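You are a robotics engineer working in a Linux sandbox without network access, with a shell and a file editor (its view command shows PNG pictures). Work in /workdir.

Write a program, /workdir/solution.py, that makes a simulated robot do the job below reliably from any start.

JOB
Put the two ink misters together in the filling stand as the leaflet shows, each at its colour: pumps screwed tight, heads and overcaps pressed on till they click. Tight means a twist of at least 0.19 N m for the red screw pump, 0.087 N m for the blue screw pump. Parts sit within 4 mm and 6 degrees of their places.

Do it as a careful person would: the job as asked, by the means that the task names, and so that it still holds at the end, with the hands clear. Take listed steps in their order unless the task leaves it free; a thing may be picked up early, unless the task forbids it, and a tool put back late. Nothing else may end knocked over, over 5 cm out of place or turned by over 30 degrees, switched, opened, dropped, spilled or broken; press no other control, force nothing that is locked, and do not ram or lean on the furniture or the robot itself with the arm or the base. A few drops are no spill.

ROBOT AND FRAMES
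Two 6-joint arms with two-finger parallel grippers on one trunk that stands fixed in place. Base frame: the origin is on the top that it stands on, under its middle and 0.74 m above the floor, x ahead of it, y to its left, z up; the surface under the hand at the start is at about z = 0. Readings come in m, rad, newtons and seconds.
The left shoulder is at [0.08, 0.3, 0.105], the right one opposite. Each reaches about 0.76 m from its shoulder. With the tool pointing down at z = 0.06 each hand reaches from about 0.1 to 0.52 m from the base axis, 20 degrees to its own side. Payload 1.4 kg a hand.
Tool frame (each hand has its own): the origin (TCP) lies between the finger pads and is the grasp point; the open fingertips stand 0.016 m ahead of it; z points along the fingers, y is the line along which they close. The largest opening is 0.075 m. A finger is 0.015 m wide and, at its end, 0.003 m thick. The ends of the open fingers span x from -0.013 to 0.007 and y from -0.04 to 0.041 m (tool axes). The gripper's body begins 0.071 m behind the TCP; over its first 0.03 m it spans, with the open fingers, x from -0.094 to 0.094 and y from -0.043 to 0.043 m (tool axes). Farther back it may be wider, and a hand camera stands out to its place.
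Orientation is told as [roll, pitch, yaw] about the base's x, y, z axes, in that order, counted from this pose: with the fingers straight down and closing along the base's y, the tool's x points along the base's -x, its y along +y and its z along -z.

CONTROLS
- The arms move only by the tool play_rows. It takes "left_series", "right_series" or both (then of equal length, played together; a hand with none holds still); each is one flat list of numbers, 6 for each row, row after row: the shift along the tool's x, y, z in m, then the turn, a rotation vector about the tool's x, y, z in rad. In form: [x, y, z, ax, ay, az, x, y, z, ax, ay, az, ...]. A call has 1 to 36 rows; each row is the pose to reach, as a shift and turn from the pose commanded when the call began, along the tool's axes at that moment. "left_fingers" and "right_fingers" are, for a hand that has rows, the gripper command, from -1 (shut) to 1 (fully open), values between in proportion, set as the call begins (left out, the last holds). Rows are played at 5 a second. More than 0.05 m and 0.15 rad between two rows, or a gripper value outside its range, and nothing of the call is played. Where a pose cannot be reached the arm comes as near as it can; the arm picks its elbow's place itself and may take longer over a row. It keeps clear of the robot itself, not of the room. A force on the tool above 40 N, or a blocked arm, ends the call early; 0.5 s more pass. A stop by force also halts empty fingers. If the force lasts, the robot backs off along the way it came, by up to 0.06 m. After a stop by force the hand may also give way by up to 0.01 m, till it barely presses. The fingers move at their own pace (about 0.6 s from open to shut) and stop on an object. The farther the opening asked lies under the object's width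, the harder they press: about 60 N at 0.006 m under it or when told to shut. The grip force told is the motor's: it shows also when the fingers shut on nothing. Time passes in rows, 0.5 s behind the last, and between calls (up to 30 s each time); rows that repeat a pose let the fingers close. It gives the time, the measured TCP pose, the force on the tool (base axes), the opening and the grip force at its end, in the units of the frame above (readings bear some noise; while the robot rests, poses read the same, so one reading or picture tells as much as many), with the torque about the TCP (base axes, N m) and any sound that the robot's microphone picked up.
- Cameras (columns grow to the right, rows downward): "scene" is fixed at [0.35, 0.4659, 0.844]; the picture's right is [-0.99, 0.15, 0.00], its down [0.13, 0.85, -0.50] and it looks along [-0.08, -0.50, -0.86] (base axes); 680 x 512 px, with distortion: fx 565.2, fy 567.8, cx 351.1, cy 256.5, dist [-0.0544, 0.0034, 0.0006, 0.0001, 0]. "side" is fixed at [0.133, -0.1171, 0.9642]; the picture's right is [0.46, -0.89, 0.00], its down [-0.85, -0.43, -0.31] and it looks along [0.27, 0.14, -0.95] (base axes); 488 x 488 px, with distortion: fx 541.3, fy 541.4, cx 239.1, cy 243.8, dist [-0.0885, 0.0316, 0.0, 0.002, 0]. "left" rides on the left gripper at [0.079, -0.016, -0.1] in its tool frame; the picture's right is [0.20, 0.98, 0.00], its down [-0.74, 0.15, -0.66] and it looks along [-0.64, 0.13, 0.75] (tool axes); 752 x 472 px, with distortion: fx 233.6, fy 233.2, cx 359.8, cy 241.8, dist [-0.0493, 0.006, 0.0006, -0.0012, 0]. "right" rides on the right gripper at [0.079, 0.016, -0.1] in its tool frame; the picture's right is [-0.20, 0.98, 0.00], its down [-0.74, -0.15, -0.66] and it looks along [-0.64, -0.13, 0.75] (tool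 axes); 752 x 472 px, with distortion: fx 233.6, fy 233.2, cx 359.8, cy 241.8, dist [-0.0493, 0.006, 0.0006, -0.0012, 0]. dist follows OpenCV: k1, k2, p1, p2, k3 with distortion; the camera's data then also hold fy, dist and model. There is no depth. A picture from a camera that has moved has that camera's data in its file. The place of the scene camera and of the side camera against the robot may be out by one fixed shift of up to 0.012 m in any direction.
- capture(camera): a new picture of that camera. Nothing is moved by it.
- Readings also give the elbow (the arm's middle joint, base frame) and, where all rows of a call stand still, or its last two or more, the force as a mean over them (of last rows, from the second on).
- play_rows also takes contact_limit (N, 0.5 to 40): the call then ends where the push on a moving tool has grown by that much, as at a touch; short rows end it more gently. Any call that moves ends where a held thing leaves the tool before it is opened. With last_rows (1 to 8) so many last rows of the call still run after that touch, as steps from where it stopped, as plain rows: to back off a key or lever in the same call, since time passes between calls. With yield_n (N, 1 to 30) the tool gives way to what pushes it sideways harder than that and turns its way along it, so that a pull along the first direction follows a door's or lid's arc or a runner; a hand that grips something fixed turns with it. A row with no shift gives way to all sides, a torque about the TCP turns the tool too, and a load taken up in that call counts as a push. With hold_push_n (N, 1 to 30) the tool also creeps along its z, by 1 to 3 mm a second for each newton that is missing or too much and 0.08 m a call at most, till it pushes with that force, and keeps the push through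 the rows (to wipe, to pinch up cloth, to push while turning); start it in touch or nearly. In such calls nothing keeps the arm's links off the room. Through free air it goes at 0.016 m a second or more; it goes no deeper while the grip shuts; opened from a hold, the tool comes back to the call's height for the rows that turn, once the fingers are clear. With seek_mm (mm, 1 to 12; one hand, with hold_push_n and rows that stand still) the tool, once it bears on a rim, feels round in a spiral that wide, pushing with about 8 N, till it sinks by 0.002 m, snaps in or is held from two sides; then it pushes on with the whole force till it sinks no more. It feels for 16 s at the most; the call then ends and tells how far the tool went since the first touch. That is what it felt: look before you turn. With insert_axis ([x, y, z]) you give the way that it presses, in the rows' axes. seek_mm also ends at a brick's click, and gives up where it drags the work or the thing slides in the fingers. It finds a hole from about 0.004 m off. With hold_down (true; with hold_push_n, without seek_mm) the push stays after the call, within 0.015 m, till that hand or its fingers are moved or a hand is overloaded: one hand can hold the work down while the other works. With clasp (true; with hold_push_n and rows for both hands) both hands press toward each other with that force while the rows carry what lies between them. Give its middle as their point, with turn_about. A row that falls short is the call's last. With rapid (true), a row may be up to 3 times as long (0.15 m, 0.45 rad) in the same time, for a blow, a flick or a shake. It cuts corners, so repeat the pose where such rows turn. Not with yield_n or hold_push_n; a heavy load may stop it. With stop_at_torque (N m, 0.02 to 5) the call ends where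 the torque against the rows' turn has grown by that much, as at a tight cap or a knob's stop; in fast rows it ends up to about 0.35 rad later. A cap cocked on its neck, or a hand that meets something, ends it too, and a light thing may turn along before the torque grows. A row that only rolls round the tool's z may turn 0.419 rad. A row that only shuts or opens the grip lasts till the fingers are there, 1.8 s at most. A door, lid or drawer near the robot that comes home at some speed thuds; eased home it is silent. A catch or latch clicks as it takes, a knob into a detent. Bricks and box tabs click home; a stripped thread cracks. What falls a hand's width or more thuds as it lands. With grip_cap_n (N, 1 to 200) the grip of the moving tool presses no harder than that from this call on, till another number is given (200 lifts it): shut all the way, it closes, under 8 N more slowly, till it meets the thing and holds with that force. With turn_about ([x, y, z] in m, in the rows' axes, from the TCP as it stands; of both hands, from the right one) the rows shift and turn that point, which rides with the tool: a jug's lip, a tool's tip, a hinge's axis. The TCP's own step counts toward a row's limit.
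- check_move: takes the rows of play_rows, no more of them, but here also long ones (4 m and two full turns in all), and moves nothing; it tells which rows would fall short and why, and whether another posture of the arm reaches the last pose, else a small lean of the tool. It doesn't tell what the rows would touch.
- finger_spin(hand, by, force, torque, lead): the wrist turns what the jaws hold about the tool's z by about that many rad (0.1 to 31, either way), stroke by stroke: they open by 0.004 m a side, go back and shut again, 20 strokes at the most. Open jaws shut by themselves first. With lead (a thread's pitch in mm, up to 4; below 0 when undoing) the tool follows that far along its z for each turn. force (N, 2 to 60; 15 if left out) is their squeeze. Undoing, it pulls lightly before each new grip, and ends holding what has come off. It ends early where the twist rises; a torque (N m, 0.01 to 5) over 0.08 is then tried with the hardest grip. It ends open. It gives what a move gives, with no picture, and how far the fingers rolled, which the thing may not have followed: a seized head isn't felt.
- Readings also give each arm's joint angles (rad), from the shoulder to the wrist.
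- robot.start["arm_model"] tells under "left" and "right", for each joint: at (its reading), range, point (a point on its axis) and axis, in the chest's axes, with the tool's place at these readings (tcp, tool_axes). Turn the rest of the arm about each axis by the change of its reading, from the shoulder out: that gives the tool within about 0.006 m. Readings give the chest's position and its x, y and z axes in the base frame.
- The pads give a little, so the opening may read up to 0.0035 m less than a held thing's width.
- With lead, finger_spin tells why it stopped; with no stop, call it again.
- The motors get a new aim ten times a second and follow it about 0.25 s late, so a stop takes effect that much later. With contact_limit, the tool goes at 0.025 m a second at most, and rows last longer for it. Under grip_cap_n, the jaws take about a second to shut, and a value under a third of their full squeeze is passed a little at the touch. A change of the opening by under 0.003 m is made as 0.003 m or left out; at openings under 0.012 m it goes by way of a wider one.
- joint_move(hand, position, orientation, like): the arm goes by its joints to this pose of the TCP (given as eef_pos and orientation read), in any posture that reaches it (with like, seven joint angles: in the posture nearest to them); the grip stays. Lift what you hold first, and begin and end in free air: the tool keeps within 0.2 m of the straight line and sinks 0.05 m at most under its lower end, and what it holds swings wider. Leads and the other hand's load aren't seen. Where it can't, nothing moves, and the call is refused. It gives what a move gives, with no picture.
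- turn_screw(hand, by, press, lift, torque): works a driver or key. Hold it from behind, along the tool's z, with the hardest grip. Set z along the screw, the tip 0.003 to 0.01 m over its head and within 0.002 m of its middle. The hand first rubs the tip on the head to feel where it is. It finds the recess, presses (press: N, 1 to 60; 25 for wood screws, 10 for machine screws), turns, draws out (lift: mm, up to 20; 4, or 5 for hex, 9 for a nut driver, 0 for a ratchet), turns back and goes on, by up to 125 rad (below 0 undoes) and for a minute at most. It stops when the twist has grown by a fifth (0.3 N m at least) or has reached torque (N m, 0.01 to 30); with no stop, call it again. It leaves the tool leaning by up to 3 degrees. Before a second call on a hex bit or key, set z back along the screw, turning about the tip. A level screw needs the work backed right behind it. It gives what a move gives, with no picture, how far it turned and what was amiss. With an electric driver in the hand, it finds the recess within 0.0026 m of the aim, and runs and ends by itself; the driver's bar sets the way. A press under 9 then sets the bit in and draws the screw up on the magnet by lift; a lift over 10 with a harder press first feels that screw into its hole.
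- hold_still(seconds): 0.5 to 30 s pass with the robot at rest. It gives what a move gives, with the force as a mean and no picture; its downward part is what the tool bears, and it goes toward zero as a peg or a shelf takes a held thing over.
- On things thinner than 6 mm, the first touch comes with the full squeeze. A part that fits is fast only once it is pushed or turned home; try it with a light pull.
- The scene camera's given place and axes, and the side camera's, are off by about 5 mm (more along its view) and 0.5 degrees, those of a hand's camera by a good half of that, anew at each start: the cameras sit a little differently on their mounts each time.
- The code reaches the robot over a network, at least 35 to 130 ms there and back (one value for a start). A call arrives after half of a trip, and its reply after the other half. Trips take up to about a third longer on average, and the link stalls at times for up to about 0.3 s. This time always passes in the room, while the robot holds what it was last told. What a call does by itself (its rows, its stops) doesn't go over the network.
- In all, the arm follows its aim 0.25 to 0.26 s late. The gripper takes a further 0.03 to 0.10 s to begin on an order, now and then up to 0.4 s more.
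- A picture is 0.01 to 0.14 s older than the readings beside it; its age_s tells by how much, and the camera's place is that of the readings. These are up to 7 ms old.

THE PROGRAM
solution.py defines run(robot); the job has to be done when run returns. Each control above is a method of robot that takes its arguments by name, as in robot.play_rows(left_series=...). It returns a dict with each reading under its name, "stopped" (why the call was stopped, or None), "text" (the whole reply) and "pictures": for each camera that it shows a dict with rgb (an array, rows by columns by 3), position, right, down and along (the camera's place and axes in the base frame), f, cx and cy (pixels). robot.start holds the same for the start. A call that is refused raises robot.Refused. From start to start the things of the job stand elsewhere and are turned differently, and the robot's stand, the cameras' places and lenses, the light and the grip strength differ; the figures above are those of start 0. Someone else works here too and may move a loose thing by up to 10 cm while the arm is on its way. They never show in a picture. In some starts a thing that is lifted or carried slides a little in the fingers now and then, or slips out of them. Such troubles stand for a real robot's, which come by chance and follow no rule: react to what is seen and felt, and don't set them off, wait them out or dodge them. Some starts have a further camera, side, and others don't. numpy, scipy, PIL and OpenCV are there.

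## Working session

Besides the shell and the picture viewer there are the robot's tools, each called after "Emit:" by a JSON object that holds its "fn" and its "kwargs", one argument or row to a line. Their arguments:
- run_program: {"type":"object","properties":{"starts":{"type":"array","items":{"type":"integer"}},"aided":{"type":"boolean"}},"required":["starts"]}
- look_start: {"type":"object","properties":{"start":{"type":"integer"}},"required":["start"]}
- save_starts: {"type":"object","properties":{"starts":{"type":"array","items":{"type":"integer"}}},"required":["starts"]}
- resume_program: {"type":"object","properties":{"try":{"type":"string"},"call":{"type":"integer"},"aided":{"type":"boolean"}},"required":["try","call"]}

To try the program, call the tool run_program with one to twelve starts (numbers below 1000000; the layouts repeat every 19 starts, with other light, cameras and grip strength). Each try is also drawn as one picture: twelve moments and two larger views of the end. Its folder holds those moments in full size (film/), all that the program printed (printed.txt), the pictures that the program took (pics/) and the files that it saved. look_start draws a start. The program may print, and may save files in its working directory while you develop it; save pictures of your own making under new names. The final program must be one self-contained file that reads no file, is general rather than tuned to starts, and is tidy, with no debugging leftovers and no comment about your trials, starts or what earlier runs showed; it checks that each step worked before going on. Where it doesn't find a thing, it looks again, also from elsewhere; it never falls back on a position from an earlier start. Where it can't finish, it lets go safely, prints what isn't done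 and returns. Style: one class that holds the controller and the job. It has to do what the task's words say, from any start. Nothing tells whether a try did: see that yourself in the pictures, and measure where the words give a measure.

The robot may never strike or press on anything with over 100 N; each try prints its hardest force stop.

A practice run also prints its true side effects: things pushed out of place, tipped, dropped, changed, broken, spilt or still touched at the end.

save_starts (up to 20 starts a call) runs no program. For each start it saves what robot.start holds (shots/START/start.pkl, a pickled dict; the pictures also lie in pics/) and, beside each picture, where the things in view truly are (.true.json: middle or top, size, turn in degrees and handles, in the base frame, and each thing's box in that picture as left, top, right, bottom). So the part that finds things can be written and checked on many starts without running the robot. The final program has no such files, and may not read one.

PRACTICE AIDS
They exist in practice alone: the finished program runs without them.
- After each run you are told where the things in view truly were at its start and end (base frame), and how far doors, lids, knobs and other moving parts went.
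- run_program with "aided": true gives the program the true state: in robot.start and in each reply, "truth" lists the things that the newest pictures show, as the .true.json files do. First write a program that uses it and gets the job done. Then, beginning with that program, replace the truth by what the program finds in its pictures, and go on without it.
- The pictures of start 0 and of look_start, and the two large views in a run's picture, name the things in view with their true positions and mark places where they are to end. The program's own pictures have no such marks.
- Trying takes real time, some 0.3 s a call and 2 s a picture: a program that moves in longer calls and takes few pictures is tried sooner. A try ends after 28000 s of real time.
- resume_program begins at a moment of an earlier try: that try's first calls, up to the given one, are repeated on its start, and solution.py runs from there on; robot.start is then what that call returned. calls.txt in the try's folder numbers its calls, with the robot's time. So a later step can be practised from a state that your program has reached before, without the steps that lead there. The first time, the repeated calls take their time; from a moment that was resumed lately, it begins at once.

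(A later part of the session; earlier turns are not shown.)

```bash
cd /workdir && cat src/50_control.py
```

```text
class Misters:
    """The controller of the two arms and the job that it does. A step that goes wrong raises RuntimeError."""

    def __init__(self, robot):
        self.robot = robot
        self.now = dict(robot.start)
        self.arms = {hand: make_arm(robot.start, hand) for hand in HANDS}
        for hand, arm in self.arms.items():
            arm.command, arm.adrift, arm.parked, arm.low = self.joints(hand), True, False, 0.0
            arm.play, arm.droop, arm.lag = np.zeros(6), np.zeros(6), FRICTION.copy()
            side = 1 if hand == "left" else -1
            arm.survey = [solve_joints(arm, [x, side * y, z], hand_pose(side * heading, lean, side * way), model=chain)[0]
                          for x, y, z, heading, lean, way in SURVEY]
        self.room = [make_thing("table", None, np.zeros(3))]
        self.things, self.views, self.pictures = {}, [], 0
        self.undone = [f"{colour} {kind}" for kind, colour in product(PARTS, HOLES)]
        self.current, self.choice, self.held, self.clicked = None, None, None, False

    # ------------------------------------------------------------ readings

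    def call(self, name, **arguments):
        try:
            reply = getattr(self.robot, name)(**arguments)
        except self.robot.Refused as refusal:
            raise RuntimeError(f"{name} was refused: {refusal}") from None
        self.now.update(reply)
        self.clicked |= any(sound in str(reply.get("heard")) for sound in ("snap", "click"))
        return reply

    def read_pose(self, hand):
        roll, pitch, yaw = self.now[hand + "_orientation"]
        return np.array(self.now[hand + "_eef_pos"]), about(2, yaw) @ about(1, pitch) @ about(0, roll) @ DOWN

    def joints(self, hand):
        coarse = np.array(self.now[hand + "_joint angles"])[JOINTS]
        return (coarse + solve_joints(self.arms[hand], *self.read_pose(hand), coarse, chain, 2)[0]) / 2

    def pose(self, hand):
        return true_chain(self.arms[hand], self.joints(hand), self.arms[hand].play)[:2]

    # ------------------------------------------------------------ motion

    def play(self, hand, postures, **options):
        """Plays joint commands as rows, with further rows between those that lie too far apart."""
        arm = self.arms[hand]
        postures = np.clip(np.vstack([arm.command, postures]), arm.limits[:, 0] + 0.004, arm.limits[:, 1] - 0.004)
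        p, r = chain(arm, postures)[:2]
        sizes = np.maximum(np.linalg.norm(np.diff(p, axis=0), axis=1) / 0.046,
                           np.linalg.norm(turn_of(r[1:] @ inverse(r[:-1])), axis=1) / 0.143)
        rows = np.vstack([np.linspace(a, b, int(size) + 2)[1:] for a, b, size in zip(postures, postures[1:], sizes)])
        arm.parked = False
        for first in range(0, len(rows), 36):
            (p0, r0), (p, r) = chain(arm, arm.command)[:2], chain(arm, rows[first:first + 36])[:2]
            series = np.c_[(p - p0) @ r0, turn_of(r0.T @ r)].ravel().tolist()
            stopped = self.call("play_rows", **{hand + "_series": series}, **options)["stopped"]
            arm.command = self.joints(hand) if stopped else rows[first:first + 36][-1]
            arm.play = np.tanh((arm.command - arm.droop - self.joints(hand)) / 0.004)
            if stopped:
                arm.adrift = True
                raise RuntimeError(f"the {hand} arm was stopped: {stopped}")

    def grip(self, hand, opening, force=200):
        fingers = {hand + "_fingers": float(np.clip(opening / 0.0375 - 1, -1, 1))}
        self.play(hand, [self.arms[hand].command] * (4 if opening else 7), grip_cap_n=force, **fingers)

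    def anchor(self, hand):
        """Rows count from the pose commanded last; a joint move in free air makes that pose known."""
        arm = self.arms[hand]
        command = solve_joints(arm, *self.read_pose(hand), self.joints(hand), chain)[0]
        self.call("joint_move", hand=hand, position=list(self.now[hand + "_eef_pos"]),
                  orientation=list(self.now[hand + "_orientation"]))
        arm.command, arm.adrift, arm.droop = command, False, np.zeros(6)

    def glide(self, hand, p, r, free=True):
        """A slow straight move that leads every joint by its friction, and in free air learns that friction."""
        arm, start = self.arms[hand], self.joints(hand)
        p0, r0 = true_chain(arm, start)[:2]
        twist = turn_of(r @ r0.T)
        parts = np.linspace(0, 1, 3 + int(np.linalg.norm(p - p0) / 0.007 + np.linalg.norm(twist) / 0.06))[:, None]
        way, room = solve_joints(arm, p0 + (p - p0) * parts, turn(twist * parts) @ r0, start + 0 * parts)
        way = np.vstack([start, way[1:][np.cumprod(room[1:] > -0.05) > 0]])
        if len(way) > 1:
            signs = np.tanh(np.diff(way, axis=0) * len(way) / 0.003)
            leads = np.maximum(arm.lag, free * signs[0] * (arm.command - arm.droop - start))
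            rows = way[1:] + leads * signs + arm.droop
            self.play(hand, np.vstack([rows, rows[-1]]))
            steady = free * (np.abs(way[-1] - start) > 0.012) * (np.abs(signs.mean(0)) > 0.9)
            arm.lag += 0.5 * steady * (np.clip((rows[-1] - arm.droop - self.joints(hand)) * signs[-1], 0.003, 0.03) - arm.lag)

    def shift(self, hand, rise, free=True):
        p, r = self.pose(hand)
        self.glide(hand, p + rise * UP, r, free)

    def place(self, hand, goal, tolerance=0.001):
        """Brings the joints to a posture closely: shakes off their friction and makes up for the arm's droop."""
        arm = self.arms[hand]
        p, r = true_chain(arm, goal)[:2]
        if np.linalg.norm(p - self.pose(hand)[0]) > 0.005:
            self.glide(hand, p, r)
        for _ in range(3):
            centre = goal + arm.droop
            self.play(hand, np.vstack([centre, centre + SHAKE, centre]))
            arm.play = np.zeros(6)
            arm.droop = np.clip(arm.droop + 0.7 * (goal - self.joints(hand)), -0.025, 0.025)
            if np.linalg.norm(p - self.pose(hand)[0]) < tolerance:
                break

    def swing(self, hand, point, depth):
        """Lowers a point of the tool by the shoulder alone, so that the other joints stay exactly where they are."""
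        arm, q = self.arms[hand], self.joints(hand)
        p, r, points, axes = true_chain(arm, q)
        angle = -depth / jacobian(p + r @ point, points, axes)[2, 1]
        goal = arm.command.copy()
        goal[1] = q[1] + arm.droop[1] + np.sign(angle) * arm.lag[1] + angle
        self.play(hand, np.linspace(arm.command, goal, 3 + int(abs(goal[1] - arm.command[1]) / 0.006))[1:])

    def bearing(self, hand, q, force):
        """The commands with which the fingertips push down with a force in these postures."""
        arm = self.arms[hand]
        p, r, points, axes = true_chain(arm, q)
        torques = -force * jacobian(p + apply(r, FINGERTIP), points, axes)[..., 2, :]
        return q + arm.droop + torques / STIFFNESS + FRICTION * [0, 1, 1, 0, 0, 0] * bool(force)

    def push(self, hand, q, force):
        command = self.bearing(hand, q, force)
        self.play(hand, np.vstack([spaced(self.arms[hand], [self.arms[hand].command, command], 0.008), command]))

    def withdraw(self, hand):
        """Goes straight up from where the hand has been working low."""
        arm = self.arms[hand]
        height, arm.low = arm.low - self.pose(hand)[0][2], 0.0
        if height > 0.003:
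            self.shift(hand, height, free=False)

    def travel(self, hand, goal):
        """Takes a hand to a posture over a free way, the other one parked."""
        for other, arm in self.arms.items():
            if other != hand and not arm.parked:
                self.park(other)
        self.fly(hand, goal)

    def fly(self, hand, goal):
        arm = self.arms[hand]
        self.withdraw(hand)
        if arm.adrift:
            self.anchor(hand)
        stations = route(arm, self.joints(hand), goal, self.now[hand + "_opening"], self.obstacles(hand), self.load(hand))
        if stations is None:
            raise RuntimeError(f"the {hand} arm has no free way")
        stations = [arm.command, *(stations[1:] + arm.droop)]
        self.play(hand, np.vstack([np.vstack([spaced(arm, [a, b], 0.03), b]) for a, b in zip(stations, stations[1:])
                                   if a is stations[0] or np.abs(a - b).max() > 1e-3]))

    def park(self, hand):
        self.fly(hand, self.arms[hand].survey[-1])
        self.arms[hand].parked = True

    # ------------------------------------------------------------ the scene

    def resting(self, *but):
        """The room and the things whose places are known."""
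        but += (self.held.thing,) if self.held else ()
        return self.room + [thing for thing in self.things.values()
                            if thing.t is not None and not any(thing is other for other in but)]

    def obstacles(self, hand, *but):
        other = self.arms[HANDS[hand == "left"]]
        return self.resting(*but) + gripper_things(*true_chain(other, other.survey[-1])[:2], 0.075)

    def load(self, hand):
        if not self.held or self.held.hand != hand:
            return np.zeros((0, 3))
        return surface(self.held.thing.pieces, 0.012) @ self.held.r.T + self.held.t

    def base_of(self, part):
        return self.things[("stand", None) if part.kind == "bottle" else ("bottle", part.colour)]

    def on_axis(self, part, z):
        """The point at a height on the axis of the part's place."""
        base = self.base_of(part)
        foot = base.t + base.r @ HOLES[part.colour] if part.kind == "bottle" else base.t
        return foot + base.r[:, 2] * (z - foot[2])

    def home(self, part):
        """The part where it is to be let go of."""
        return moved(part, self.on_axis(part, PARTS[part.kind].seat + THREAD * (part.kind == "pump")), np.eye(3))

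    def at_home(self, part):
        return (np.linalg.norm(part.t - self.on_axis(part, part.t[2])) < 0.003 and part.r[2, 2] > 0.99
                and PARTS[part.kind].seat - 0.003 < part.t[2] < self.home(part).t[2] + 0.0035 + 0.001 * (part.kind == "cap"))

    # ------------------------------------------------------------ seeing

    def look(self, hand, free=True):
        """A picture from a hand, its camera placed by the arm's calibration and by the board's grid."""
        arm = self.arms[hand]
        free = free and not (self.held and self.held.thing.kind == "bottle")
        view = make_view(self.call("capture", camera=hand)["pictures"][hand])
        p, r = self.read_pose(hand)
        shot = Record(q=self.joints(hand), play=arm.play, mount_t=(view.t - p) @ r, mount_r=r.T @ view.r)
        view.t, view.r, j = camera_pose(arm, shot)
        information = gauge(view, j @ arm.spread @ j.T + POSE_NOISE * (4 if free else 16))
        if information is not None and free:
            shot.t, shot.r, shot.information = view.t, view.r, information
            arm.shots.append(shot)
            calibrate(arm)
        self.pictures += 1
        view.hand, view.shot, view.number, view.opening = hand, shot, self.pictures, self.now[hand + "_opening"]
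        view.slack = 2.0 if information is None else 0.5
        mount(view, arm)
        self.views = self.views[-39:] + [view]
        if information is not None and view.t[2] > 0.14:
            self.review(view)
        return view

    def around(self, thing, view):
        """What else may hide the thing in a view."""
        holds_other = self.held and self.held.thing is not thing and self.held.hand == view.hand
        return self.resting(thing) + ([carried(self.held, *view.tool)] if holds_other else [])

    def review(self, view):
        """Notes the things that a view shows not to be where they were."""
        for thing in self.resting():
            if thing.kind in RESTS and thing.missed is None and not thing.seated:
                fit = fit_thing(thing, [view], self.around(thing, view), resting_doubt(thing, 0.003), (6, 3))
                if fit.expected > 30 and fit.support < 0.25:
                    thing.missed = view.number

    def follow(self, thing, view):
        """Updates a resting thing's place from one view. In the fingers' shade a part of its outline has to do."""
        others = self.around(thing, view)
        fit = near = fit_thing(thing, [view], others, resting_doubt(thing, 0.001))
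        if near.expected < 12:
            return
        if near.support < 0.65:
            fit = favoured(near, fit_thing(thing, [view], others, resting_doubt(thing), (14, 8, 5, 3, 2)))
        if fit.support > 0.58:
            thing.t, thing.r, thing.missed = fit.t, fit.r, None
        elif near.support < 0.4 or np.linalg.norm(near.t - thing.t) > 0.002:
            thing.missed = thing.missed or view.number
            raise RuntimeError(f"the {name_of(thing)} isn't seen where it was")

    def confirm(self, part, view, planned, others_too=True):
        """Makes sure that a plan still holds."""
        self.follow(part, view)
        if np.linalg.norm(part.t - planned) > 0.004 or others_too and any(thing.missed for thing in self.resting()):
            raise RuntimeError("things have moved")

    def look_at(self, point, way=None):
        """A view of a point from a direction, or else from one that the latest views haven't had."""
        r = hand_pose(np.arange(24) * np.pi / 12, np.array([[0.0], [0.3], [0.6]])) + np.zeros((4, 1, 1, 1, 1))
        p = point - r[..., 0] * 0.025 - r[..., 2] * np.array([0.05, 0.09, 0.13, 0.16])[:, None, None, None]
        p, r = p[p[..., 2] > 0.135], r[p[..., 2] > 0.135]
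        sights = p + r @ [0.079, 0, -0.1] - point
        far, sights = np.linalg.norm(sights, axis=1), unit(sights)
        if way is None:
            earlier = unit([view.t - point for view in self.views[-4:]])
            merit = np.minimum(np.arccos(np.clip(sights @ earlier.T, -1, 1)).min(1), 0.7)
        else:
            merit = 2 * sights @ way
        merit += (cast(self.resting(), point + 0.003 * UP, sights).depths > far) - 2 * far
        options = []
        for hand in [self.held.hand] if self.held else HANDS:
            q, worth = rate(self.arms[hand], p, r, self.now[hand + "_opening"], 0, self.obstacles(hand), self.load(hand))
            scores = np.where(worth > 0.7, worth + merit - 0.15 * self.arms[hand].parked, -9)
            options.append((scores.max(), hand, q[scores.argmax()]))
        score, hand, q = max(options, key=lambda option: option[0])
        if score < -8:
            raise RuntimeError("no camera can be brought to look")
        self.travel(hand, q)
        return self.look(hand)

    def sweep(self):
        """Views of the whole board."""
        for hand in [self.held.hand] if self.held else HANDS:
            for q in self.arms[hand].survey:
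                self.travel(hand, q)
                self.look(hand)

    def link_arms(self):
        """Each arm counts the grid's cells from its own readings; the stand as both see it makes the counts agree."""
        board = make_thing("board", None, find_board(self.views))
< truncated lines 283-541 >
...ose."""
        held = self.held
        style = Record(p=-(held.t @ held.r)[None], r=held.r.T[None], width=np.array([held.width]))
        found = self.grips(held.hand, posed, held.thing, style)
        return Record(worth=found.worth[0], p=found.p[0], r=found.r[0], opening=found.opening[0])

    def carry(self, stance):
        hand, lift = self.held.hand, PARTS[self.held.thing.kind].lift
        self.travel(hand, self.posture(hand, stance.p + lift * UP, stance.r))
        self.arms[hand].low, self.held.opening = stance.p[2] + lift, stance.opening

    def set_aside(self):
        """Puts the held part down on the board, so that it can be gripped in a better way."""
        hand, part = self.held.hand, self.held.thing
        options = [(self.stance_for(rest), onward) for rest, onward in self.detours(part)]
        options = [(min(stance.worth, onward) + 0.1 * stance.worth, stance) for stance, onward in options if stance.worth]
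        if not options:
            raise RuntimeError(f"there is no room to put the {name_of(part)} down")
        _, stance = max(options, key=lambda option: option[0])
        self.carry(stance)
        self.check_hold(self.look(hand))
        self.place(hand, self.posture(hand, stance.p + 0.02 * UP, stance.r))
        view = self.look(hand)
        self.check_hold(view)
        self.shift(hand, MAT_Z - lowest(carried(self.held, *view.tool)), free=False)
        self.lose()

    def aim(self, hand, part, z, tolerance, height=0.0, offset=(0, 0, 0)):
        """Brings the fingertips, or a height on the held part, closely above a point of the part's place, such that a
        swing of the shoulder lands on it. Returns that point of the tool and how far above it is."""
        arm, gap = self.arms[hand], 0.006
        for attempt in range(6):
            view = self.look(hand)
            if self.held:
                self.check_hold(view)
            self.follow(self.base_of(part), view)
            p, r = self.pose(hand)
            target = self.in_arm_frame(view, self.on_axis(part, z))[0] + offset
            point = self.held.t + self.held.r[:, 2] * height if self.held else CORNER
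            upright = righting(r @ self.held.r[:, 2]) @ r if self.held else r
            goal = self.posture(hand, target - upright @ point, upright)
            way = jacobian(target, *true_chain(arm, goal)[2:])[:3, 1]
            rise = (p + r @ point - target)[2]
            miss = np.linalg.norm(p + r @ point - target - way * rise / way[2])
            if attempt and miss < tolerance + 0.0002 * attempt and abs(rise - gap) < 0.003:
                return point, rise
            self.place(hand, goal + np.eye(6)[1] * gap / way[2], 0.0007)
        raise RuntimeError(f"the {name_of(part)} doesn't come over its place")

    def enter(self, height, rim, tolerance, depth, force, needed):
        """Leads a height on the held part past the rim that it has to clear, trying a little aside if it sits up."""
        hand, part = self.held.hand, self.held.thing
        across = unit(self.pose(hand)[1][:, 1] * [1, 1, 0])
        ahead = np.cross(UP, across)
        for offset in max(1.3 * tolerance, 0.0007) * np.array([0 * UP, ahead, -ahead, 0 * UP, across, -across]):
            point, rise = self.aim(hand, part, rim, tolerance, height, offset)
            self.swing(hand, point, rise + depth)
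            if force:
                self.press(hand, [force])
            self.check_grip()
            posed = carried(self.held, *self.look(hand, free=False).tool)
            if self.clicked or posed.t[2] + posed.r[2, 2] * height < rim - needed:
                return
            self.swing(hand, point, -0.008)
        raise RuntimeError(f"the {name_of(part)} doesn't go in")

    def put(self):
        """Carries the held part to its place and lets go of it there."""
        hand, part = self.held.hand, self.held.thing
        stance = self.stance_for(self.home(part))
        if not stance.worth or len(part.troubles) > self.held.patience:
            return self.set_aside()
        self.carry(stance)
        for entry in ENTRIES[part.kind]:
            self.enter(*entry)
        if part.kind == "bottle":
            self.shift(hand, PARTS["bottle"].seat - 0.001 - carried(self.held, *self.pose(hand)).t[2], free=False)
            self.press(hand, [3])
        if part.kind == "head" and stance.r[2, 2] < -0.8:
            self.press(hand, (8, 14, 20, 26))
        self.release()
        self.inspect(hand, part)

    # ------------------------------------------------------------ fastening

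    def inspect(self, hand, part):
        """Measures a part that has been put on its place."""
        view, base = self.look(hand), self.base_of(part)
        self.follow(base, view)
        posed = moved(part, self.on_axis(part, part.t[2]), np.eye(3))
        doubt = np.diag([0.0003, 0.0003, 0.004, 0.01, 0.01, 0.01]) ** 2
        if part.kind == "bottle":
            posed, doubt = self.home(part), resting_doubt(posed, 0.002)
        fit = fit_thing(posed, [view], self.around(part, view), doubt, (9, 6, 4, 3, 2))
        if fit.support < 0.48 or not self.at_home(fit):
            part.missed = view.number
            raise RuntimeError(f"the {name_of(part)} isn't seen on its place")
        part.t, part.r, part.missed = fit.t, fit.r, None

    def press(self, hand, forces):
        """Pushes down harder and harder till something clicks."""
        q = self.joints(hand)
        for force in forces:
            if not self.clicked:
                self.push(hand, q, force)
        self.push(hand, q, 0)

    def stances(self, part, z, leans, opening, *but):
        """For each hand: postures with the fingertips on the part's axis, by lean and heading, and their worth."""
        r = hand_pose(np.arange(48) * -np.pi / 24, np.array(leans)[:, None])
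        p = self.on_axis(part, z) - r @ FINGERTIP
        return {hand: rate(arm, p, r, opening, 0.03, self.obstacles(hand, *but)) for hand, arm in self.arms.items()}

    def press_home(self, part):
        """Presses a head or cap down with the shut fingertips."""
        top, leans = part.t[2] + PARTS[part.kind].length, np.array([0.1, 0.2, 0.35, 0.5])
        stances = self.stances(part, top, leans, 0, part, self.base_of(part))
        scores = {hand: (worth > 0) * (worth - 0.4 * leans[:, None] + 1) for hand, (_, worth) in stances.items()}
        hand = max(HANDS, key=lambda hand: scores[hand].max() - 0.05 * self.arms[hand].parked)
        if not scores[hand].any():
            raise RuntimeError(f"there is no room to press the {name_of(part)}")
        p, r = true_chain(self.arms[hand], stances[hand][0].reshape(-1, 6)[scores[hand].argmax()])[:2]
        self.grip(hand, 0, 20)
        self.travel(hand, self.posture(hand, p + 0.03 * UP, r))
        self.arms[hand].low = p[2] + 0.03
        ahead = unit(r[:, 0] * [1, 1, 0]) * (0, 0.0015, 0, -0.0015)[len(part.troubles) % 4]
        point, rise = self.aim(hand, part, top, 0.001, offset=ahead)
        self.swing(hand, point, rise + 0.004)
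        self.press(hand, (10, 16, 22, 28, 33))
        self.withdraw(hand)
        self.grip(hand, 0.05)
        self.inspect(hand, part)

    def plan_strokes(self, pump):
        """The hand and the tool axes of the longest clockwise stroke round the pump."""
        options = []
        for hand, (q, worth) in self.stances(pump, GRIP_Z, (0.26, 0.2, 0.35, 0.45), 0.046).items():
            for lean, first in np.argwhere(worth > 0.4):
                k = (first + np.arange(21)) % 48
                smooth = np.r_[True, np.abs(np.diff(q[lean, k], axis=0)).max(1) < 0.35]
                k = k[np.cumprod((worth[lean, k] > 0.4) & smooth) > 0]
                options.append((len(k) - 1.5 * lean + 3 * worth[lean, k].mean(), hand, q[lean, k]))
        _, hand, postures = max(options, key=lambda option: option[0], default=(0, None, []))
        if len(postures) < 5:
            raise RuntimeError(f"there is no room to turn the {name_of(pump)}")
        return hand, true_chain(self.arms[hand], postures)[1]

    def stroke(self, hand, pump, axes, force, firm):
        """Grips the pump's step, bears down, so that the bottle can't turn along, and turns briskly, so that it can't
        creep. Returns the twists that were read on the way."""
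        arm, z = self.arms[hand], pump.t[2] + GRIP_Z - PARTS["pump"].seat
        tips = self.in_arm_frame(self.views[-1], self.on_axis(pump, z))[0]
        way = solve_joints(arm, tips - axes @ FINGERTIP, axes)[0]
        self.place(hand, way[0], 0.0015)
        self.grip(hand, 0, 200 if firm else 30)
        if not 0.015 < self.now[hand + "_opening"] < 0.029:
            raise RuntimeError(f"the {name_of(pump)} isn't in the grip")
        self.push(hand, way[0], force)
        twists = []
        for part in np.array_split(way[1:], len(way) // 5 if firm else 1):
            self.play(hand, self.bearing(hand, part, force))
            twists.append(self.now[hand + "_moment"][2])
        self.push(hand, self.joints(hand), 0)
        self.grip(hand, 0.046)
        self.play(hand, way[::-1] + arm.droop)
        return twists

    def screw(self, pump):
        """Runs the pump down its thread and tightens it. The wrist's own friction shows in the twist that is read."""
        hand, axes = self.plan_strokes(pump)
        p = self.on_axis(pump, pump.t[2] + GRIP_Z - PARTS["pump"].seat + 0.03) - axes[0] @ FINGERTIP
        self.grip(hand, 0.046)
        self.travel(hand, self.posture(hand, p, axes[0]))
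        self.arms[hand].low = p[2]
        needed, force, twists = TIGHT[pump.colour], 12 + 110 * TIGHT[pump.colour], []
        for _ in range(6 + 150 // len(axes)):
            self.inspect(hand, pump)
            if sum(twist > needed + WRIST_FRICTION for twist in twists) >= 3:
                return self.withdraw(hand)
            if pump.t[2] > PARTS["pump"].seat + 0.0025:
                self.stroke(hand, pump, axes, 8, firm=False)
            else:
                twists += self.stroke(hand, pump, axes, min(force + max(len(twists) - 6, 0), 35), firm=True)
        raise RuntimeError(f"the {name_of(pump)} doesn't get tight")

    def fasten(self, part):
        """Makes a part that is on its place fast, and from then on counts it as one with its bottle."""
        if part.kind == "pump":
            self.screw(part)
        elif part.kind != "bottle" and not self.clicked:
            self.press_home(part)
            if not self.clicked:
                part.missed = self.pictures
                raise RuntimeError(f"the {name_of(part)} doesn't click")
        if not self.at_home(part):
            raise RuntimeError(f"the {name_of(part)} sits badly")
        part.seated = True
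        self.undone.remove(name_of(part))
        if part.kind != "bottle":
            rise = (PARTS[part.kind].seat - PARTS["bottle"].seat) * UP
            self.base_of(part).pieces = self.base_of(part).pieces + [
                convex((piece.points + rise) * 1000, piece.tint, piece.edged) for piece in part.pieces]
            del self.things[part.kind, part.colour]

    # ------------------------------------------------------------ the job

    def survey(self):
        for hand, arm in self.arms.items():
            p, r = self.read_pose(hand)
            way = solve_joints(arm, p + [[0, 0, 0.025], [-0.08, 0, 0.04]], r, model=chain)[0]
            self.play(hand, spaced(arm, [arm.command, *way], 0.03))
        for attempt in range(3):
            self.views = []
            self.sweep()
            if self.link_arms():
                break
        else:
            raise RuntimeError("the stand isn't found")
        for key in [("stand", None)] + list(product(PARTS, HOLES)):
            self.things[key] = make_thing(*key)
            self.things[key].missed = 1
        self.refresh()

    def advance(self, part):
        """Does the next step with a part."""
        self.refresh()
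        if self.held:
            self.put()
        elif self.at_home(part):
            self.fasten(part)
        elif not part.facing:
            self.tell_ends(part)
        else:
            self.clicked = False
            self.pick(part)

    def recover(self):
        """After a step went wrong: keeps a part that is still well held, else lets go, and draws the hands back."""
        if self.held and (self.clicked or not self.gripping()):
            self.lose()
        for hand, arm in self.arms.items():
            if arm.low and not self.held:
                self.push(hand, self.joints(hand), 0)
                self.grip(hand, max(self.now[hand + "_opening"], 0.046 * (self.now[hand + "_grip_force"] > 2)))
            self.withdraw(hand)

    def install(self, kind):
        """Puts both parts of a kind in, the other one first if one of them gives trouble."""
        pending, troubles = [part for part in self.things.values() if part.kind == kind and not part.seated], []
        for _ in range(40):
            if not pending:
                return
            self.current = pending[0]
            try:
                if troubles and troubles[-1]:
                    troubles.append(None)
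                    self.recover()
                self.advance(self.current)
            except RuntimeError as trouble:
                troubles.append(trouble)
                self.current.troubles.append(self.choice)
                if len(troubles) > 24:
                    break
                if "no room" in str(trouble) and not self.held:
                    pending.reverse()
            if self.current.seated:
                pending.remove(self.current)
                self.clicked = False
        raise RuntimeError(next(filter(None, reversed(troubles)), f"the {name_of(pending[0])} doesn't get to its place"))

    def let_go(self):
        """Lowers what is still held onto whatever is under it, and opens the fingers."""
        hand = self.held.hand
        p, r = self.pose(hand)
        points = np.vstack([self.load(hand), FINGERTIP]) @ r.T + p
        self.arms[hand].low = p[2]
        self.shift(hand, -min(cast(self.resting(), point, -UP[None]).depths[0] for point in points), free=False)
        self.release()

    def retire(self):
        """Leaves the hands empty and clear of the work."""
        for step in (self.recover, self.set_aside, self.let_go, self.release):
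            if self.held or step == self.recover:
                with suppress(RuntimeError):
                    step()
        for hand in HANDS * 2:
            if not self.arms[hand].parked:
                with suppress(RuntimeError):
                    self.park(hand)

    def work(self):
        try:
            self.survey()
            for kind in PARTS:
                self.install(kind)
            print("Both misters are put together.")
        except RuntimeError as trouble:
            print(f"Stopped, since {trouble}. Not done: {', '.join(self.undone)}.")
        self.retire()


def run(robot):
    Misters(robot).work()
```

```bash
cd /workdir && sed -n 278,545p src/50_control.py
```

```text
                self.look(hand)

    def link_arms(self):
        """Each arm counts the grid's cells from its own readings; the stand as both see it makes the counts agree."""
        board = make_thing("board", None, find_board(self.views))
        stands = [best_fit(search(make_thing("stand"), [view for view in self.views if view.hand == hand],
                                  self.room + [board])) for hand in HANDS]
        if not all(stand and stand.support > 0.6 for stand in stands):
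            return False
        arm, shift = self.arms["right"], np.round((stands[0].t - stands[1].t) / GRID) * GRID
        arm.errors[:3] += shift
        for record in arm.shots + [view for view in self.views if view.hand == "right"]:
            record.t = record.t + shift
        for view in self.views:
            mount(view, self.arms[view.hand])
        self.room += [make_thing("board", None, find_board(self.views))]
        self.room += [make_thing("base", None, (arm.points[0] + arm.errors[:3]) * [1, 1, 0]) for arm in self.arms.values()]
        return True

    def candidate(self, thing):
        """The best place for a missed thing in the views since then: loose, or on its mister."""
        views = [view for view in self.views if view.number >= thing.missed]
        known = [other for other in self.resting(thing) if other.missed is None]
        if thing.seated:
            return fit_thing(self.home(thing), views[-6:], known, resting_doubt(thing), (9, 6, 4, 3, 2))
        fits = search(thing, views, known)
        if thing is self.current:
            home, doubt = self.home(thing), np.diag([0.001, 0.001, 0.003, 0.01, 0.01, 0.01]) ** 2
            fits += [fit_thing(moved(home, home.t + rise * UP, home.r), views[-6:], known, doubt, (9, 6, 4, 3, 2))
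                     for rise in (-0.005, 0, 0.005, 0.012, 0.022)]
        fits.sort(key=lambda fit: -fit.support)
        if fits and fits[0].support < 0.75:
            return favoured(fits[0], best_fit(leaning(fit, views, known) for fit in fits[:4]))
        return best_fit(fits)

    def find(self, thing):
        """Finds a missed thing again: in the latest views, then from other sides, then all over the board."""
        for attempt in range(12):
            fit = self.candidate(thing)
            if fit and fit.support > 0.64 and fit.sightings > 1:
                break
            likely = fit if fit and fit.support > 0.5 else thing
            if attempt % 4 == 3 or likely.t is None:
                thing.missed = self.pictures + 1
                self.sweep()
            else:
                self.look_at(middle_of(likely))
        else:
            raise RuntimeError(f"the {name_of(thing)} isn't found")
        thing.facing = thing.kind not in SMALL or thing.facing and np.linalg.norm(fit.t - thing.t) < 0.004
        thing.t, thing.r, thing.since, thing.missed = fit.t, fit.r, thing.missed, None
        if thing.kind == "pump":
            self.place_rack()
        for other in self.things.values():
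            if other.seated and thing.kind == "stand":
                other.t = self.home(other).t

    def place_rack(self):
        """The rack stands under the pumps that hang in it."""
        hanging = [pump for pump in self.resting() if pump.kind == "pump" and pump.missed is None
                   and abs(pump.t[2] - RACK_Z) < 0.002 and pump.r[2, 2] > 0.99]
        if len(hanging) == 2:
            x, y, _ = hanging[1].t - hanging[0].t
            self.things.setdefault(("rack", None), make_thing("rack")).r = about(2, np.arctan2(y, x))
        rack = self.things.get(("rack", None))
        if rack and hanging:
            rack.t = np.mean([pump.t - rack.r @ HOOKS[pump.colour] for pump in hanging], 0) * [1, 1, 0] + MAT_Z * UP

    def refresh(self):
        for thing in list(self.things.values()):
            if thing.missed is not None and not (self.held and self.held.thing is thing):
                self.find(thing)

    def tell_ends(self, part):
        """Makes the open end of a cap or head its foot, looking at its ends if the views so far don't tell."""
        length = PARTS[part.kind].length
        for attempt in range(4):
            evidence = hollowness(part, [view for view in self.views if view.number >= part.since], self.resting(part))
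            if abs(evidence) > 0.8 or attempt == 3:
                break
            axis = part.r[:, 2] * (np.sign(part.r[2, 2]) if abs(part.r[2, 2]) > 0.7 else (-1) ** attempt)
            self.follow(part, self.look_at(middle_of(part) + axis * (length / 2 + 0.002), unit(axis + 0.5 * UP)))
        if evidence < 0:
            part.t, part.r = part.t + part.r[:, 2] * length, part.r @ DOWN
        part.facing = True

    # ------------------------------------------------------------ picking and putting

    def open_spots(self, part):
        """An open spot of the board for each hand."""
        spots = self.room[1].t + [(x, y, 0.03) for x in np.arange(-0.11, 0.11, 0.02) for y in np.arange(-0.34, 0.35, 0.02)]
        openness = clearance(self.resting(part)[len(self.room):], spots, 0.07)
        return [spots[(openness - 0.15 * np.linalg.norm(spots[:, :2] - [0.3, y], axis=1)).argmax()] for y in (0.16, -0.16)]

    def grips(self, hand, posed, part, styles, limit=9.0):
        return rate_grips(self.arms[hand], posed, styles, self.obstacles(hand, part), limit)

    def detours(self, part):
        """Poses to let go of the part in, each with the worth of the best grip that takes it on from there to its
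        place. A head or cap that is upside down is let go of aslant, so that it falls on its side."""
        styles, spots, inverted, found = grip_styles(part.kind), self.open_spots(part), part.r[2, 2] < -0.5, []
        homes = {hand: self.grips(hand, self.home(part), part, styles).worth for hand in HANDS}
        rests = RESTS[part.kind][1:] if inverted or part.kind == "pump" else RESTS[part.kind]
        for spot, (tilt, _, _) in product(spots, rests):
            for spin in about(2, np.arange(12 if tilt else 1) * np.pi / 6):
                rest = laid(part, spot, spin @ about(1, tilt))
                onward = max((self.grips(hand, rest, part, styles, homes[hand]).worth - styles.awkward).max()
                             for hand in HANDS)
                found += [(laid(part, spot, spin @ about(1, tilt + slant)), max(onward, 0.05) - 0.2 * slant)
                          for slant in ((0, 0.25, 0.5) if inverted else (0,))]
        return found + [(laid(part, spot, part.r), -0.5) for spot in spots]

    def choose_grip(self, part):
        """A grip that also suits the part's place, or else a rest on the way. Grips that gave trouble count less."""
        styles = grip_styles(part.kind)
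        picks = {hand: self.grips(hand, part, part, styles) for hand in HANDS}

        def options(posed, cost):
            for hand, pick in picks.items():
                worth = self.grips(hand, posed, part, styles, pick.worth).worth
                yield from ((worth[k] - styles.awkward[k] - cost - 0.25 * part.troubles.count((hand, k)), hand, k)
                            for k in np.flatnonzero(worth))

        found = list(options(self.home(part), 0))
        if max(found, default=(-9,))[0] < 0.2 and any(pick.worth.any() for pick in picks.values()):
            found += [option for rest, onward in self.detours(part) for option in options(rest, 0.9 - min(onward, 0.6))]
        if found:
            _, hand, k = max(found)
            self.choice = hand, k
            return hand, picks[hand].p[k], picks[hand].r[k], picks[hand].opening[k], styles.width[k]

    def choose_nudge(self, part):
        """A free way to push a part toward the open: the hand, the tool's pose behind the part, and its shift."""
        middle, things = middle_of(part), self.resting(part)[len(self.room):]
        cloud = surface(part.pieces, 0.008) @ part.r.T + part.t + 0.002 * UP
        ways = about(2, np.arange(24) * np.pi / 12)[:, 0]
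        gaps = clearance(things, cloud + ways[:, None, None] * np.linspace(0, 0.04, 5)[:, None, None]).min(-1)
        ways = ways[gaps.min(1) > min(gaps[0, 0], 0.0015) - 0.0005]
        ends = middle + 0.04 * ways
        merit = clearance(things, ends, 0.07) - 0.5 * np.linalg.norm(ends[:, None] - self.open_spots(part), axis=2).min(1)
        r = hand_pose(np.arange(12)[:, None, None] * np.pi / 6, np.array([[0.15], [0.45], [0.75]]),
                      np.arange(8) * np.pi / 4).reshape(-1, 3, 3)
        for way in ways[np.argsort(-merit)]:
            tips = middle - way * (((middle - cloud) @ way).max() + 0.012)
            p, options = np.r_[tips[:2], lowest(part) + 0.006] - r[..., 2] * FINGERTIP[2], []
            for hand, arm in self.arms.items():
                first, worth = rate(arm, p, r, 0, 0.04, self.obstacles(hand))
                for reach in (0.025, 0.05):
                    q, then = rate(arm, p + reach * way, r, 0, 0.04, self.obstacles(hand, part), wanted=worth > 0)
                    worth = np.minimum(worth, then) * (np.abs(q - first).max(1) < 0.8)
                options.append((worth.max(), hand, worth.argmax()))
            worth, hand, k = max(options)
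            if worth > 0.4:
                return hand, p[k], r[k], 0.05 * way
        raise RuntimeError(f"there is no room to get at the {name_of(part)}")

    def nudge(self, part):
        """Pushes a part that can't be gripped along its floor with the shut fingertips."""
        if part.kind not in SMALL and part.r[2, 2] > 0.9:
            raise RuntimeError(f"there is no room to grip the {name_of(part)}")
        hand, p, r, shift = self.choose_nudge(part)
        self.grip(hand, 0, 20)
        self.travel(hand, self.posture(hand, p + 0.04 * UP, r))
        self.arms[hand].low = p[2] + 0.04
        self.place(hand, self.posture(hand, p + 0.035 * UP, r))
        self.confirm(part, self.look(hand), part.t)
        p, r = self.in_arm_frame(self.views[-1], p, r)
        part.missed = self.pictures + 1
        self.place(hand, self.posture(hand, p, r))
        self.glide(hand, p + shift, r, free=False)
        self.withdraw(hand)

    def in_arm_frame(self, view, p, r=np.eye(3)):
        """A pose seen in the view just taken, as the arm's joints would place it."""
        (p0, r0), (p1, r1) = view.tool, self.pose(view.hand)
        return p1 + r1 @ r0.T @ (p - p0), r1 @ r0.T @ r

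    def posture(self, hand, p, r):
        q, room = solve_joints(self.arms[hand], p, r)
        if room < 0:
            raise RuntimeError(f"the {hand} arm doesn't reach")
        return q

    def pick(self, part):
        size, plan = PARTS[part.kind], self.choose_grip(part)
        if not plan:
            return self.nudge(part)
        hand, p, r, opening, width = plan
        arm, planned = self.arms[hand], moved(part, part.t, part.r)
        self.grip(hand, opening)
        self.travel(hand, self.posture(hand, p + size.lift * UP, r))
        top = max((piece.points @ part.r[2]).max() for piece in part.pieces) + part.t[2]
        for step in range(6):
            view = self.look(hand)
            self.confirm(part, view, planned.t, step < 2)
            change = part.r @ planned.r.T
            goal = self.in_arm_frame(view, part.t + change @ (p - planned.t), change @ r)
            arm.low = p[2] + size.lift
            if step == 0:
                self.place(hand, self.posture(hand, goal[0] + min(top + 0.024 - p[2], size.lift) * UP, goal[1]))
            elif (np.abs((goal[0] - self.pose(hand)[0]) @ r) < np.array([0.0015, 0.0012, 0.001]) * (1 + step / 4)).all():
                break
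            else:
                self.glide(hand, *goal)
        else:
            raise RuntimeError(f"the fingers don't come to the {name_of(part)}")
        self.grip(hand, 0, size.force)
        view = self.look(hand, free=False)
        fit, (p, r) = fit_thing(part, [view], self.around(part, view), resting_doubt(part, 0.001)), view.tool
        held = self.held = Record(hand=hand, thing=part, width=width, opening=opening, t=(fit.t - p) @ r, r=r.T @ fit.r)
        held.patience = len(part.troubles) + (1 if part.kind in SMALL else 5)
        self.check_grip()
        square_in_fingers(held)
        posed = carried(held, p, r)
        fit = self.fit_held(posed, view, 1)
        held.seen, held.bias = relative(fit, view.t, view.r), relative(posed, fit.t, fit.r)
        self.withdraw(hand)

    def gripping(self):
        return -0.0045 < self.now[self.held.hand + "_opening"] - self.held.width < 0.0025

    def check_grip(self):
        if not self.gripping():
            raise RuntimeError(f"the {name_of(self.held.thing)} isn't in the grip")

    def fit_held(self, posed, view, play):
        """The held part as a view shows it, given some play to slide down and to turn between the pads."""
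        (p, r), axes = view.tool, np.kron(np.eye(2), view.tool[1])
        spread = np.array([0.0004, 0.0002, 0.0004, 0.004, 0.025, 0.004]) * [play, 1, play, 1, play, 1]
        doubt = axes @ np.diag(spread ** 2) @ axes.T + np.diag([0, 0, 0.003 * min(play, 1), 0, 0, 0]) ** 2
        return fit_thing(posed, [view], self.around(self.held.thing, view),
                         pivoted(doubt, p + r[:, 2] * PARTS[posed.kind].depth - posed.t), (9, 6, 4, 3, 2) if play >= 1 else (2,))

    def check_hold(self, view):
        """Looks whether the part has slid in the fingers. The picture taken at the grip tells how far such a fit errs."""
        self.check_grip()
        held = self.held
        posed = carried(held.seen, view.t, view.r)
        best = self.fit_held(posed, view, 0.1)
        needed = max(best.support + 0.06 + 3 / (best.expected + 1), 0.45)
        for slide, play in ((0, 1), (0.005, 3), (0.012, 3), (0.02, 3)):
            if needed < 0.8:
                fit = self.fit_held(moved(posed, posed.t - slide * UP, posed.r), view, play)
                if fit.support > needed:
                    best, needed = fit, fit.support + 0.03
        held.seen, found = relative(best, view.t, view.r), relative(carried(held.bias, best.t, best.r), *view.tool)
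        held.t, held.r = found.t, found.r

    def release(self):
        """Opens the fingers and notes where the part was let go of."""
        held, self.held = self.held, None
        part = carried(held, *self.pose(held.hand))
        held.thing.t, held.thing.r = part.t, part.r
        self.grip(held.hand, held.opening)
        self.withdraw(held.hand)

    def lose(self):
        """Lets go of the part where it has to be looked for afterwards."""
        part = self.held.thing
        part.missed, part.facing = self.pictures + 1, part.kind not in SMALL
        self.release()

    def stance_for(self, posed):
        """The best tool pose that brings the held part to a pose."""
        held = self.held
        style = Record(p=-(held.t @ held.r)[None], r=held.r.T[None], width=np.array([held.width]))
        found = self.grips(held.hand, posed, held.thing, style)
        return Record(worth=found.worth[0], p=found.p[0], r=found.r[0], opening=found.opening[0])
```

Emit:
{"fn": "resume_program", "kwargs": {
  "try": "044_start18",
  "call": 425,
  "aided": true
}}

```text
start 18: the program ran to its end; ended at 1427 s after 112 calls; force stops 0; side effects: none; picture: runs/045_start18/film.png
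truly, at the start (base frame, m): filling stand middle [0.325, 0.05, 0.023], turned -90.0 degrees; red spray bottle middle [0.391, 0.275, 0.051], turned -30.0 degrees; blue spray bottle middle [0.392, 0.031, 0.051], turned -172.0 degrees; red screw pump middle [0.425, -0.223, 0.066], turned -90.0 degrees; red spray head middle [0.348, -0.069, 0.015], turned -94.0 degrees; red overcap middle [0.344, 0.205, 0.021], turned -153.0 degrees; blue screw pump middle [0.425, -0.157, 0.066], turned -90.0 degrees; blue spray head middle [0.33, 0.16, 0.015], turned 116.0 degrees; blue overcap middle [0.394, -0.022, 0.021], turned 43.0 degrees; pump rack middle [0.425, -0.19, 0.045], turned -90.0 degrees; mister project board middle [0.355, 0.05, 0.004], turned -90.0 degrees; mister leaflet middle [0.625, 0.05, 0.133], turned -90.0 degrees
truly, at the end (base frame, m): filling stand middle [0.325, 0.05, 0.023], turned -90.0 degrees; red spray bottle middle [0.333, 0.096, 0.055], turned 137.0 degrees; blue spray bottle middle [0.334, 0.004, 0.055], turned -37.0 degrees; red screw pump middle [0.333, 0.096, 0.072], turned 157.0 degrees; red spray head middle [0.333, 0.096, 0.121], turned -84.0 degrees; red overcap middle [0.333, 0.096, 0.12], turned 92.0 degrees; blue screw pump middle [0.334, 0.004, 0.072], turned 136.0 degrees; blue spray head middle [0.334, 0.004, 0.121], turned 145.0 degrees; blue overcap middle [0.334, 0.004, 0.12], turned -175.0 degrees; pump rack middle [0.425, -0.19, 0.045], turned -90.0 degrees; mister project board middle [0.355, 0.05, 0.004], turned -90.0 degrees; folded teal t-shirt middle [0.321, -0.759, 0.03], turned -89.0 degrees; folded teal t-shirt middle [0.326, -0.754, 0.01], turned -91.0 degrees
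Both misters are put together.
calls 537 t 1427 481:the blue cap isn't seen where it was
```

```bash
cd /workdir && cat lg.sh; cat runs/045_start18/log.txt | cut -c1-200 | head -120
```

```text
# lg.sh run from to : condensed log between checkpoints
awk -v a=$2 -v b=${3:-99999} '/== CK/{f=($3>=a && $3<b)} f' /workdir/runs/$1*/log.txt | grep -v "follow d.*stand\|^ *look #[0-9]* call [0-9]* [a-z]* *$\|^ *place\|^ *aim\|^ *enter" | cut -c1-170
== CK 425 t=1095 real 0 blue cap
pick blue_cap
 nudge blue_cap
  grip 426 right 0 20 p [359.5 -84.3 148.4] l35 F [ 0.  -1.   0.4] Mz 0.01 op 0.0 g17
  fly 427 right . p [403.6  -7.5  72.8] l9 F [-3.3 -2.  -0.6] Mz 0.04 op 0.0 g16
  glide 428 err [-0.9 -0.8  0.7] p [398.2  -4.5  65.7] l9 F [ 0.  -0.7  2. ] Mz 0.04 op 0.0 g16
  place 3 calls err [ 0.2 -0.1 -0.7]
  look #110 call 431 right  
  follow d [-0.1  0.5 -0. ] sup 0.81 blue cap [418.1 -19.4  21. ] t90.0 TRUE [417.8 -40.1  20. ] t90 y133
  glide 432 err [-1.4 -1.5 -4.3] p [397.4  -4.7  25.8] l8 F [1.2 0.8 0.1] Mz -0.03 op 0.0 g16
  place 4 calls err [-0.5 -0.7 -0.3]
  glide 436 err [-2.8  8.8  4.8] p [409.  -42.6  35. ] l11 F [2.7 3.2 1.5] Mz 0.0 op 0.0 g17
  glide 437 err [-0.1  0.1 -0.4] p [408.9 -42.4  69.6] l11 F [-2.6 -2.7 -1.1] Mz 0.03 op 0.0 g16
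== CK 437 t=1146 real 35 blue cap
look_at [406.8 -29.9  21. ]
 fly 438 right . p [406.6 -82.3 141.6] l33 F [2.7 1.4 1. ] Mz 0.01 op 0.0 g17
 look #111 call 439 right  ['blue cap']
look_at [420.4 -49.5  21. ]
 fly 440 right . p [ 281.2 -368.1  169.6] l6 F [3.1 0.2 0.6] Mz 0.04 op 0.0 g16
 fly 441 left . p [415.1   9.3 145.2] l33 F [-2.7  1.2 -1.7] Mz 0.06 op 50.5 g0
 look #112 call 442 left  
found blue cap [409.5 -59.9  21. ] t90.0 TRUE [432.2 -59.7  20. ] t90 y135
tell_ends blue_cap
 look_at [433.  -36.9  21. ] [639.1 625.8 447.2]
  fly 443 left . p [432.6  16.5 146.8] l34 F [-3.7  1.3 -2.4] Mz -0.01 op 50.5 g0
  look #113 call 444 left  
 follow d [ 0.3  0.6 -0. ] sup 0.92 blue cap [409.8 -59.3  21. ] t90.0 TRUE [432.2 -59.7  20. ] t90 y135
== CK 444 t=1160 real 46 blue cap
pick blue_cap
 grip 445 right 0.0415 p [ 279.5 -369.   169.2] l5 F [ 0.5 -1.2  1.1] Mz 0.01 op 41.6 g0
 fly 446 left . p [282.  349.8 168.9] l9 F [ 1.3 -0.3  0.2] Mz -0.04 op 50.5 g0
 fly 447 right . p [423.3 -50.2  88.5] l11 F [ 1.4  0.1 -0.5] Mz -0.02 op 41.6 g0
 look #114 call 448 right  
 follow d [-0.2 -0.9 -0. ] sup 0.90 blue cap [409.6 -60.1  21. ] t90.0 TRUE [432.2 -59.7  20. ] t90 y135
 glide 449 err [-0.5  0.6  2.4] p [421.1 -48.4  60. ] l10 F [0.1 0.8 0.6] Mz 0.01 op 41.6 g0
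 place 3 calls err [0.2 0.6 0.5]
 look #115 call 452 right  
 follow d [-0.1 -0.   0. ] sup 0.89 blue cap [409.4 -60.1  21. ] t90.0 TRUE [432.2 -59.7  20. ] t90 y135
 glide 453 err [0.3 0.1 1. ] p [421.  -49.2  29.6] l10 F [-0.3 -0.3  0.8] Mz -0.03 op 41.6 g0
 look #116 call 454 right  
 follow d [-0.  -0.1  0. ] sup 0.87 blue cap [409.4 -60.2  21. ] t90.0 TRUE [432.2 -59.7  20. ] t90 y135
 grip 455 right 0 12 p [420.8 -49.1  26.8] l10 F [-2.  -1.6  1.7] Mz -0.02 op 25.1 g9
 look #117 call 456 right  
 glide 457 err [-0.1 -0.  -2.5] p [420.8 -49.1  71.4] l10 F [-2.6 -2.1  0. ] Mz -0.04 op 25.1 g9
== CK 457 t=1201 real 83 blue cap
put
 set_aside
  fly 458 right . p [ 296.2 -147.5   78.5] l10 F [0.4 0.2 0.1] Mz -0.01 op 25.1 g9
  look #118 call 459 right  
  hold sup 0.78 /52 blue cap [ 304.4 -162.5   72.5] t90.4 TRUE [ 310.9 -140.5   72. ] t90 y-152
  glide 460 err [ 0.4  1.  -1.5] p [ 293.9 -143.1   45.1] l10 F [ 1.6 -0.7  1.6] Mz 0.01 op 25.1 g9
  place 3 calls err [-0.1  0.1  0.6]
  look #119 call 463 right  
  hold sup 0.84 /50 blue cap [ 301.9 -157.9   41. ] t89.9 TRUE [ 307.5 -135.8   41. ] t90 y-149
  glide 464 err [-1.6 -1.  -0.1] p [ 291.9 -145.1   27.1] l10 F [-0.6 -0.6  3.6] Mz 0.03 op 25.4 g9
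  release
   grip 465 right 0.0335 p [ 292.5 -143.8   24.7] l10 F [ 0.4 -0.4  0.6] Mz 0.0 op 33.3 g0
   glide 466 err [1.7 0.8 1.9] p [ 294.2 -143.1   73.6] l10 F [-0.1  0.  -0.3] Mz 0.01 op 33.3 g0
== CK 466 t=1235 real 121 blue cap
look_at [ 292.  -145.5   21. ]
 fly 467 right . p [ 238.8 -159.9  145.1] l33 F [ 0.9 -0.4  0.2] Mz 0.02 op 33.3 g0
 look #120 call 468 right  ['blue cap']
look_at [ 291.9 -146.    21. ]
 fly 469 right . p [ 264.6 -192.7  145.2] l34 F [0.4 0.9 0.7] Mz -0.05 op 33.3 g0
 look #121 call 470 right  
found blue cap [ 299.8 -159.3   21. ] t90.0 TRUE [ 305.6 -138.    20. ] t90 y-150
tell_ends blue_cap
 look_at [ 283.2 -130.9   21. ] [-449.6  773.2  447.2]
  fly 471 right . p [ 274.5 -366.5  162.7] l5 F [-0.7  0.2 -1.4] Mz -0.02 op 33.3 g0
  fly 472 left . p [255.  -82.7 150.1] l34 F [-0.1 -0.9  1.4] Mz -0.07 op 50.5 g0
  look #122 call 473 left  
 follow d [-0.6  0.5 -0. ] sup 0.89 blue cap [ 299.2 -158.9   21. ] t90.0 TRUE [ 305.6 -138.    20. ] t90 y-150
== CK 473 t=1251 real 134 blue cap
pick blue_cap
 grip 474 right 0.0415 p [ 273.7 -367.8  163.4] l5 F [-1.9  1.2 -0.8] Mz -0.07 op 41.3 g0
 fly 475 left . p [272.6 351.7 171.5] l8 F [ 0.7 -0.7  1.2] Mz 0.04 op 50.5 g0
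 fly 476 right . p [ 288.4 -141.    79.6] l9 F [ 0.2 -0.7  1.1] Mz 0.0 op 41.3 g0
 look #123 call 477 right  
 follow d [-0.3  2.1  0. ] sup 0.91 blue cap [ 298.9 -156.8   21. ] t90.0 TRUE [ 296.  -109.7   21. ] t90 y-153
 glide 478 err [-0.6  0.1 -1.8] p [ 288.9 -139.3   56. ] l9 F [ 1.  -0.1  1.3] Mz 0.05 op 41.3 g0
 place 3 calls err [-0.1  0.3  0.8]
 look #124 call 481 right  ['blue cap']
 follow d [0. 0. 0.] sup 0.00 0.00 blue cap [ 298.9 -156.8   21. ] t90.0 TRUE [276.9 -51.   20. ] t90 y-162
!!  the blue cap isn't seen where it was
recover
 push 482 right . 0 p [ 289.4 -138.9   58.6] l10 F [-0.7 -0.2  0.3] Mz -0.02 op 41.3 g0
 grip 483 right 0.0413 p [ 289.4 -138.9   58.6] l10 F [ 0.3 -1.3 -0.6] Mz -0.01 op 41.3 g0
 glide 484 err [ 0.2  0.5 -0.2] p [ 289.6 -138.5   73.6] l10 F [-0.3  0.2 -1.4] Mz -0.01 op 41.3 g0
== CK 484 t=1281 real 155 blue cap
look_at [263.1 -57.1  21. ]
 fly 485 right . p [211.7 -71.9 143. ] l33 F [-0.1  0.8  1.1] Mz 0.02 op 41.3 g0
 look #125 call 486 right  
found blue cap [267.7 -71.1  21. ] t90.0 TRUE [276.9 -51.   20. ] t90 y-162
tell_ends blue_cap
== CK 486 t=1287 real 160 blue cap
pick blue_cap
 grip 487 left 0.0415 p [272.3 352.3 170. ] l8 F [-0.5  0.4  0.1] Mz 0.04 op 41.3 g0
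 fly 488 right . p [ 271.3 -372.6  162.7] l5 F [-1.5  0.7 -1.6] Mz -0.04 op 41.3 g0
 fly 489 left . p [264.3 -47.   78.6] l40 F [ 0.6 -0.5  1.2] Mz 0.01 op 41.3 g0
 look #126 call 490 left  
 follow d [-0.5  1.2 -0. ] sup 0.78 blue cap [267.2 -69.9  21. ] t90.0 TRUE [276.9 -51.   20. ] t90 y-162
 glide 491 err [ 0.9 -1.9  0.8] p [261.2 -51.3  59.2] l41 F [-0.9  0.2  0.9] Mz 0.01 op 41.3 g0
 place 2 calls err [0.4 0.2 0.2]
 look #127 call 493 left  
 follow d [-0.2  0.4 -0. ] sup 0.65 blue cap [267.  -69.5  21. ] t90.0 TRUE [276.9 -51.   20. ] t90 y-162
 glide 494 err [-1.2  0.7 -0.9] p [259.1 -47.7  26.8] l40 F [ 0.  -0.3  0.8] Mz -0.03 op 41.3 g0
 look #128 call 495 left  
 follow d [-0.1  0.4 -0. ] sup 0.60 0.62 blue cap [266.9 -69.1  21. ] t90.0 TRUE [276.9 -51.   20. ] t90 y-162
 grip 496 left 0 12 p [258.6 -48.   26.1] l40 F [-1.1  1.1  2.8] Mz 0.02 op 25.1 g8
 look #129 call 497 left  
 glide 498 err [0.2 0.1 0.1] p [258.9 -47.9  72.2] l40 F [ 0.1  0.  -1.2] Mz -0.02 op 25.1 g8
== CK 498 t=1315 real 182 blue cap
put
 fly 499 left . p [344.4  -2.7 175.9] l49 F [-0.2  1.2  1.1] Mz 0.05 op 25.1 g8
 enter 0 0.127 0.0012 0.007 0 0.002
  aim left blue_cap 0.127 0.0012 0 [0. 0. 0.]
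   look #130 call 500 left  
   hold SLID [-1.3  0.4 -0.6] [-0. -0. -0.] sup 0.74 /42 blue cap [348.1  -1.4 152.2] t1.4 TRUE [349.7  -1.7 150.5] t2 y-175
   follow d [-0.4 -1.   0. ] sup 0.73 blue bottle [348.1  -5.1  12. ] t0.1 TRUE [349.2  -3.8  12. ] t0 y-37
   glide 501 err [0.4 0.  0.3] p [344.4  -6.5 157.1] l50 F [0.5 0.9 0.1] Mz -0.05 op 25.1 g9
```

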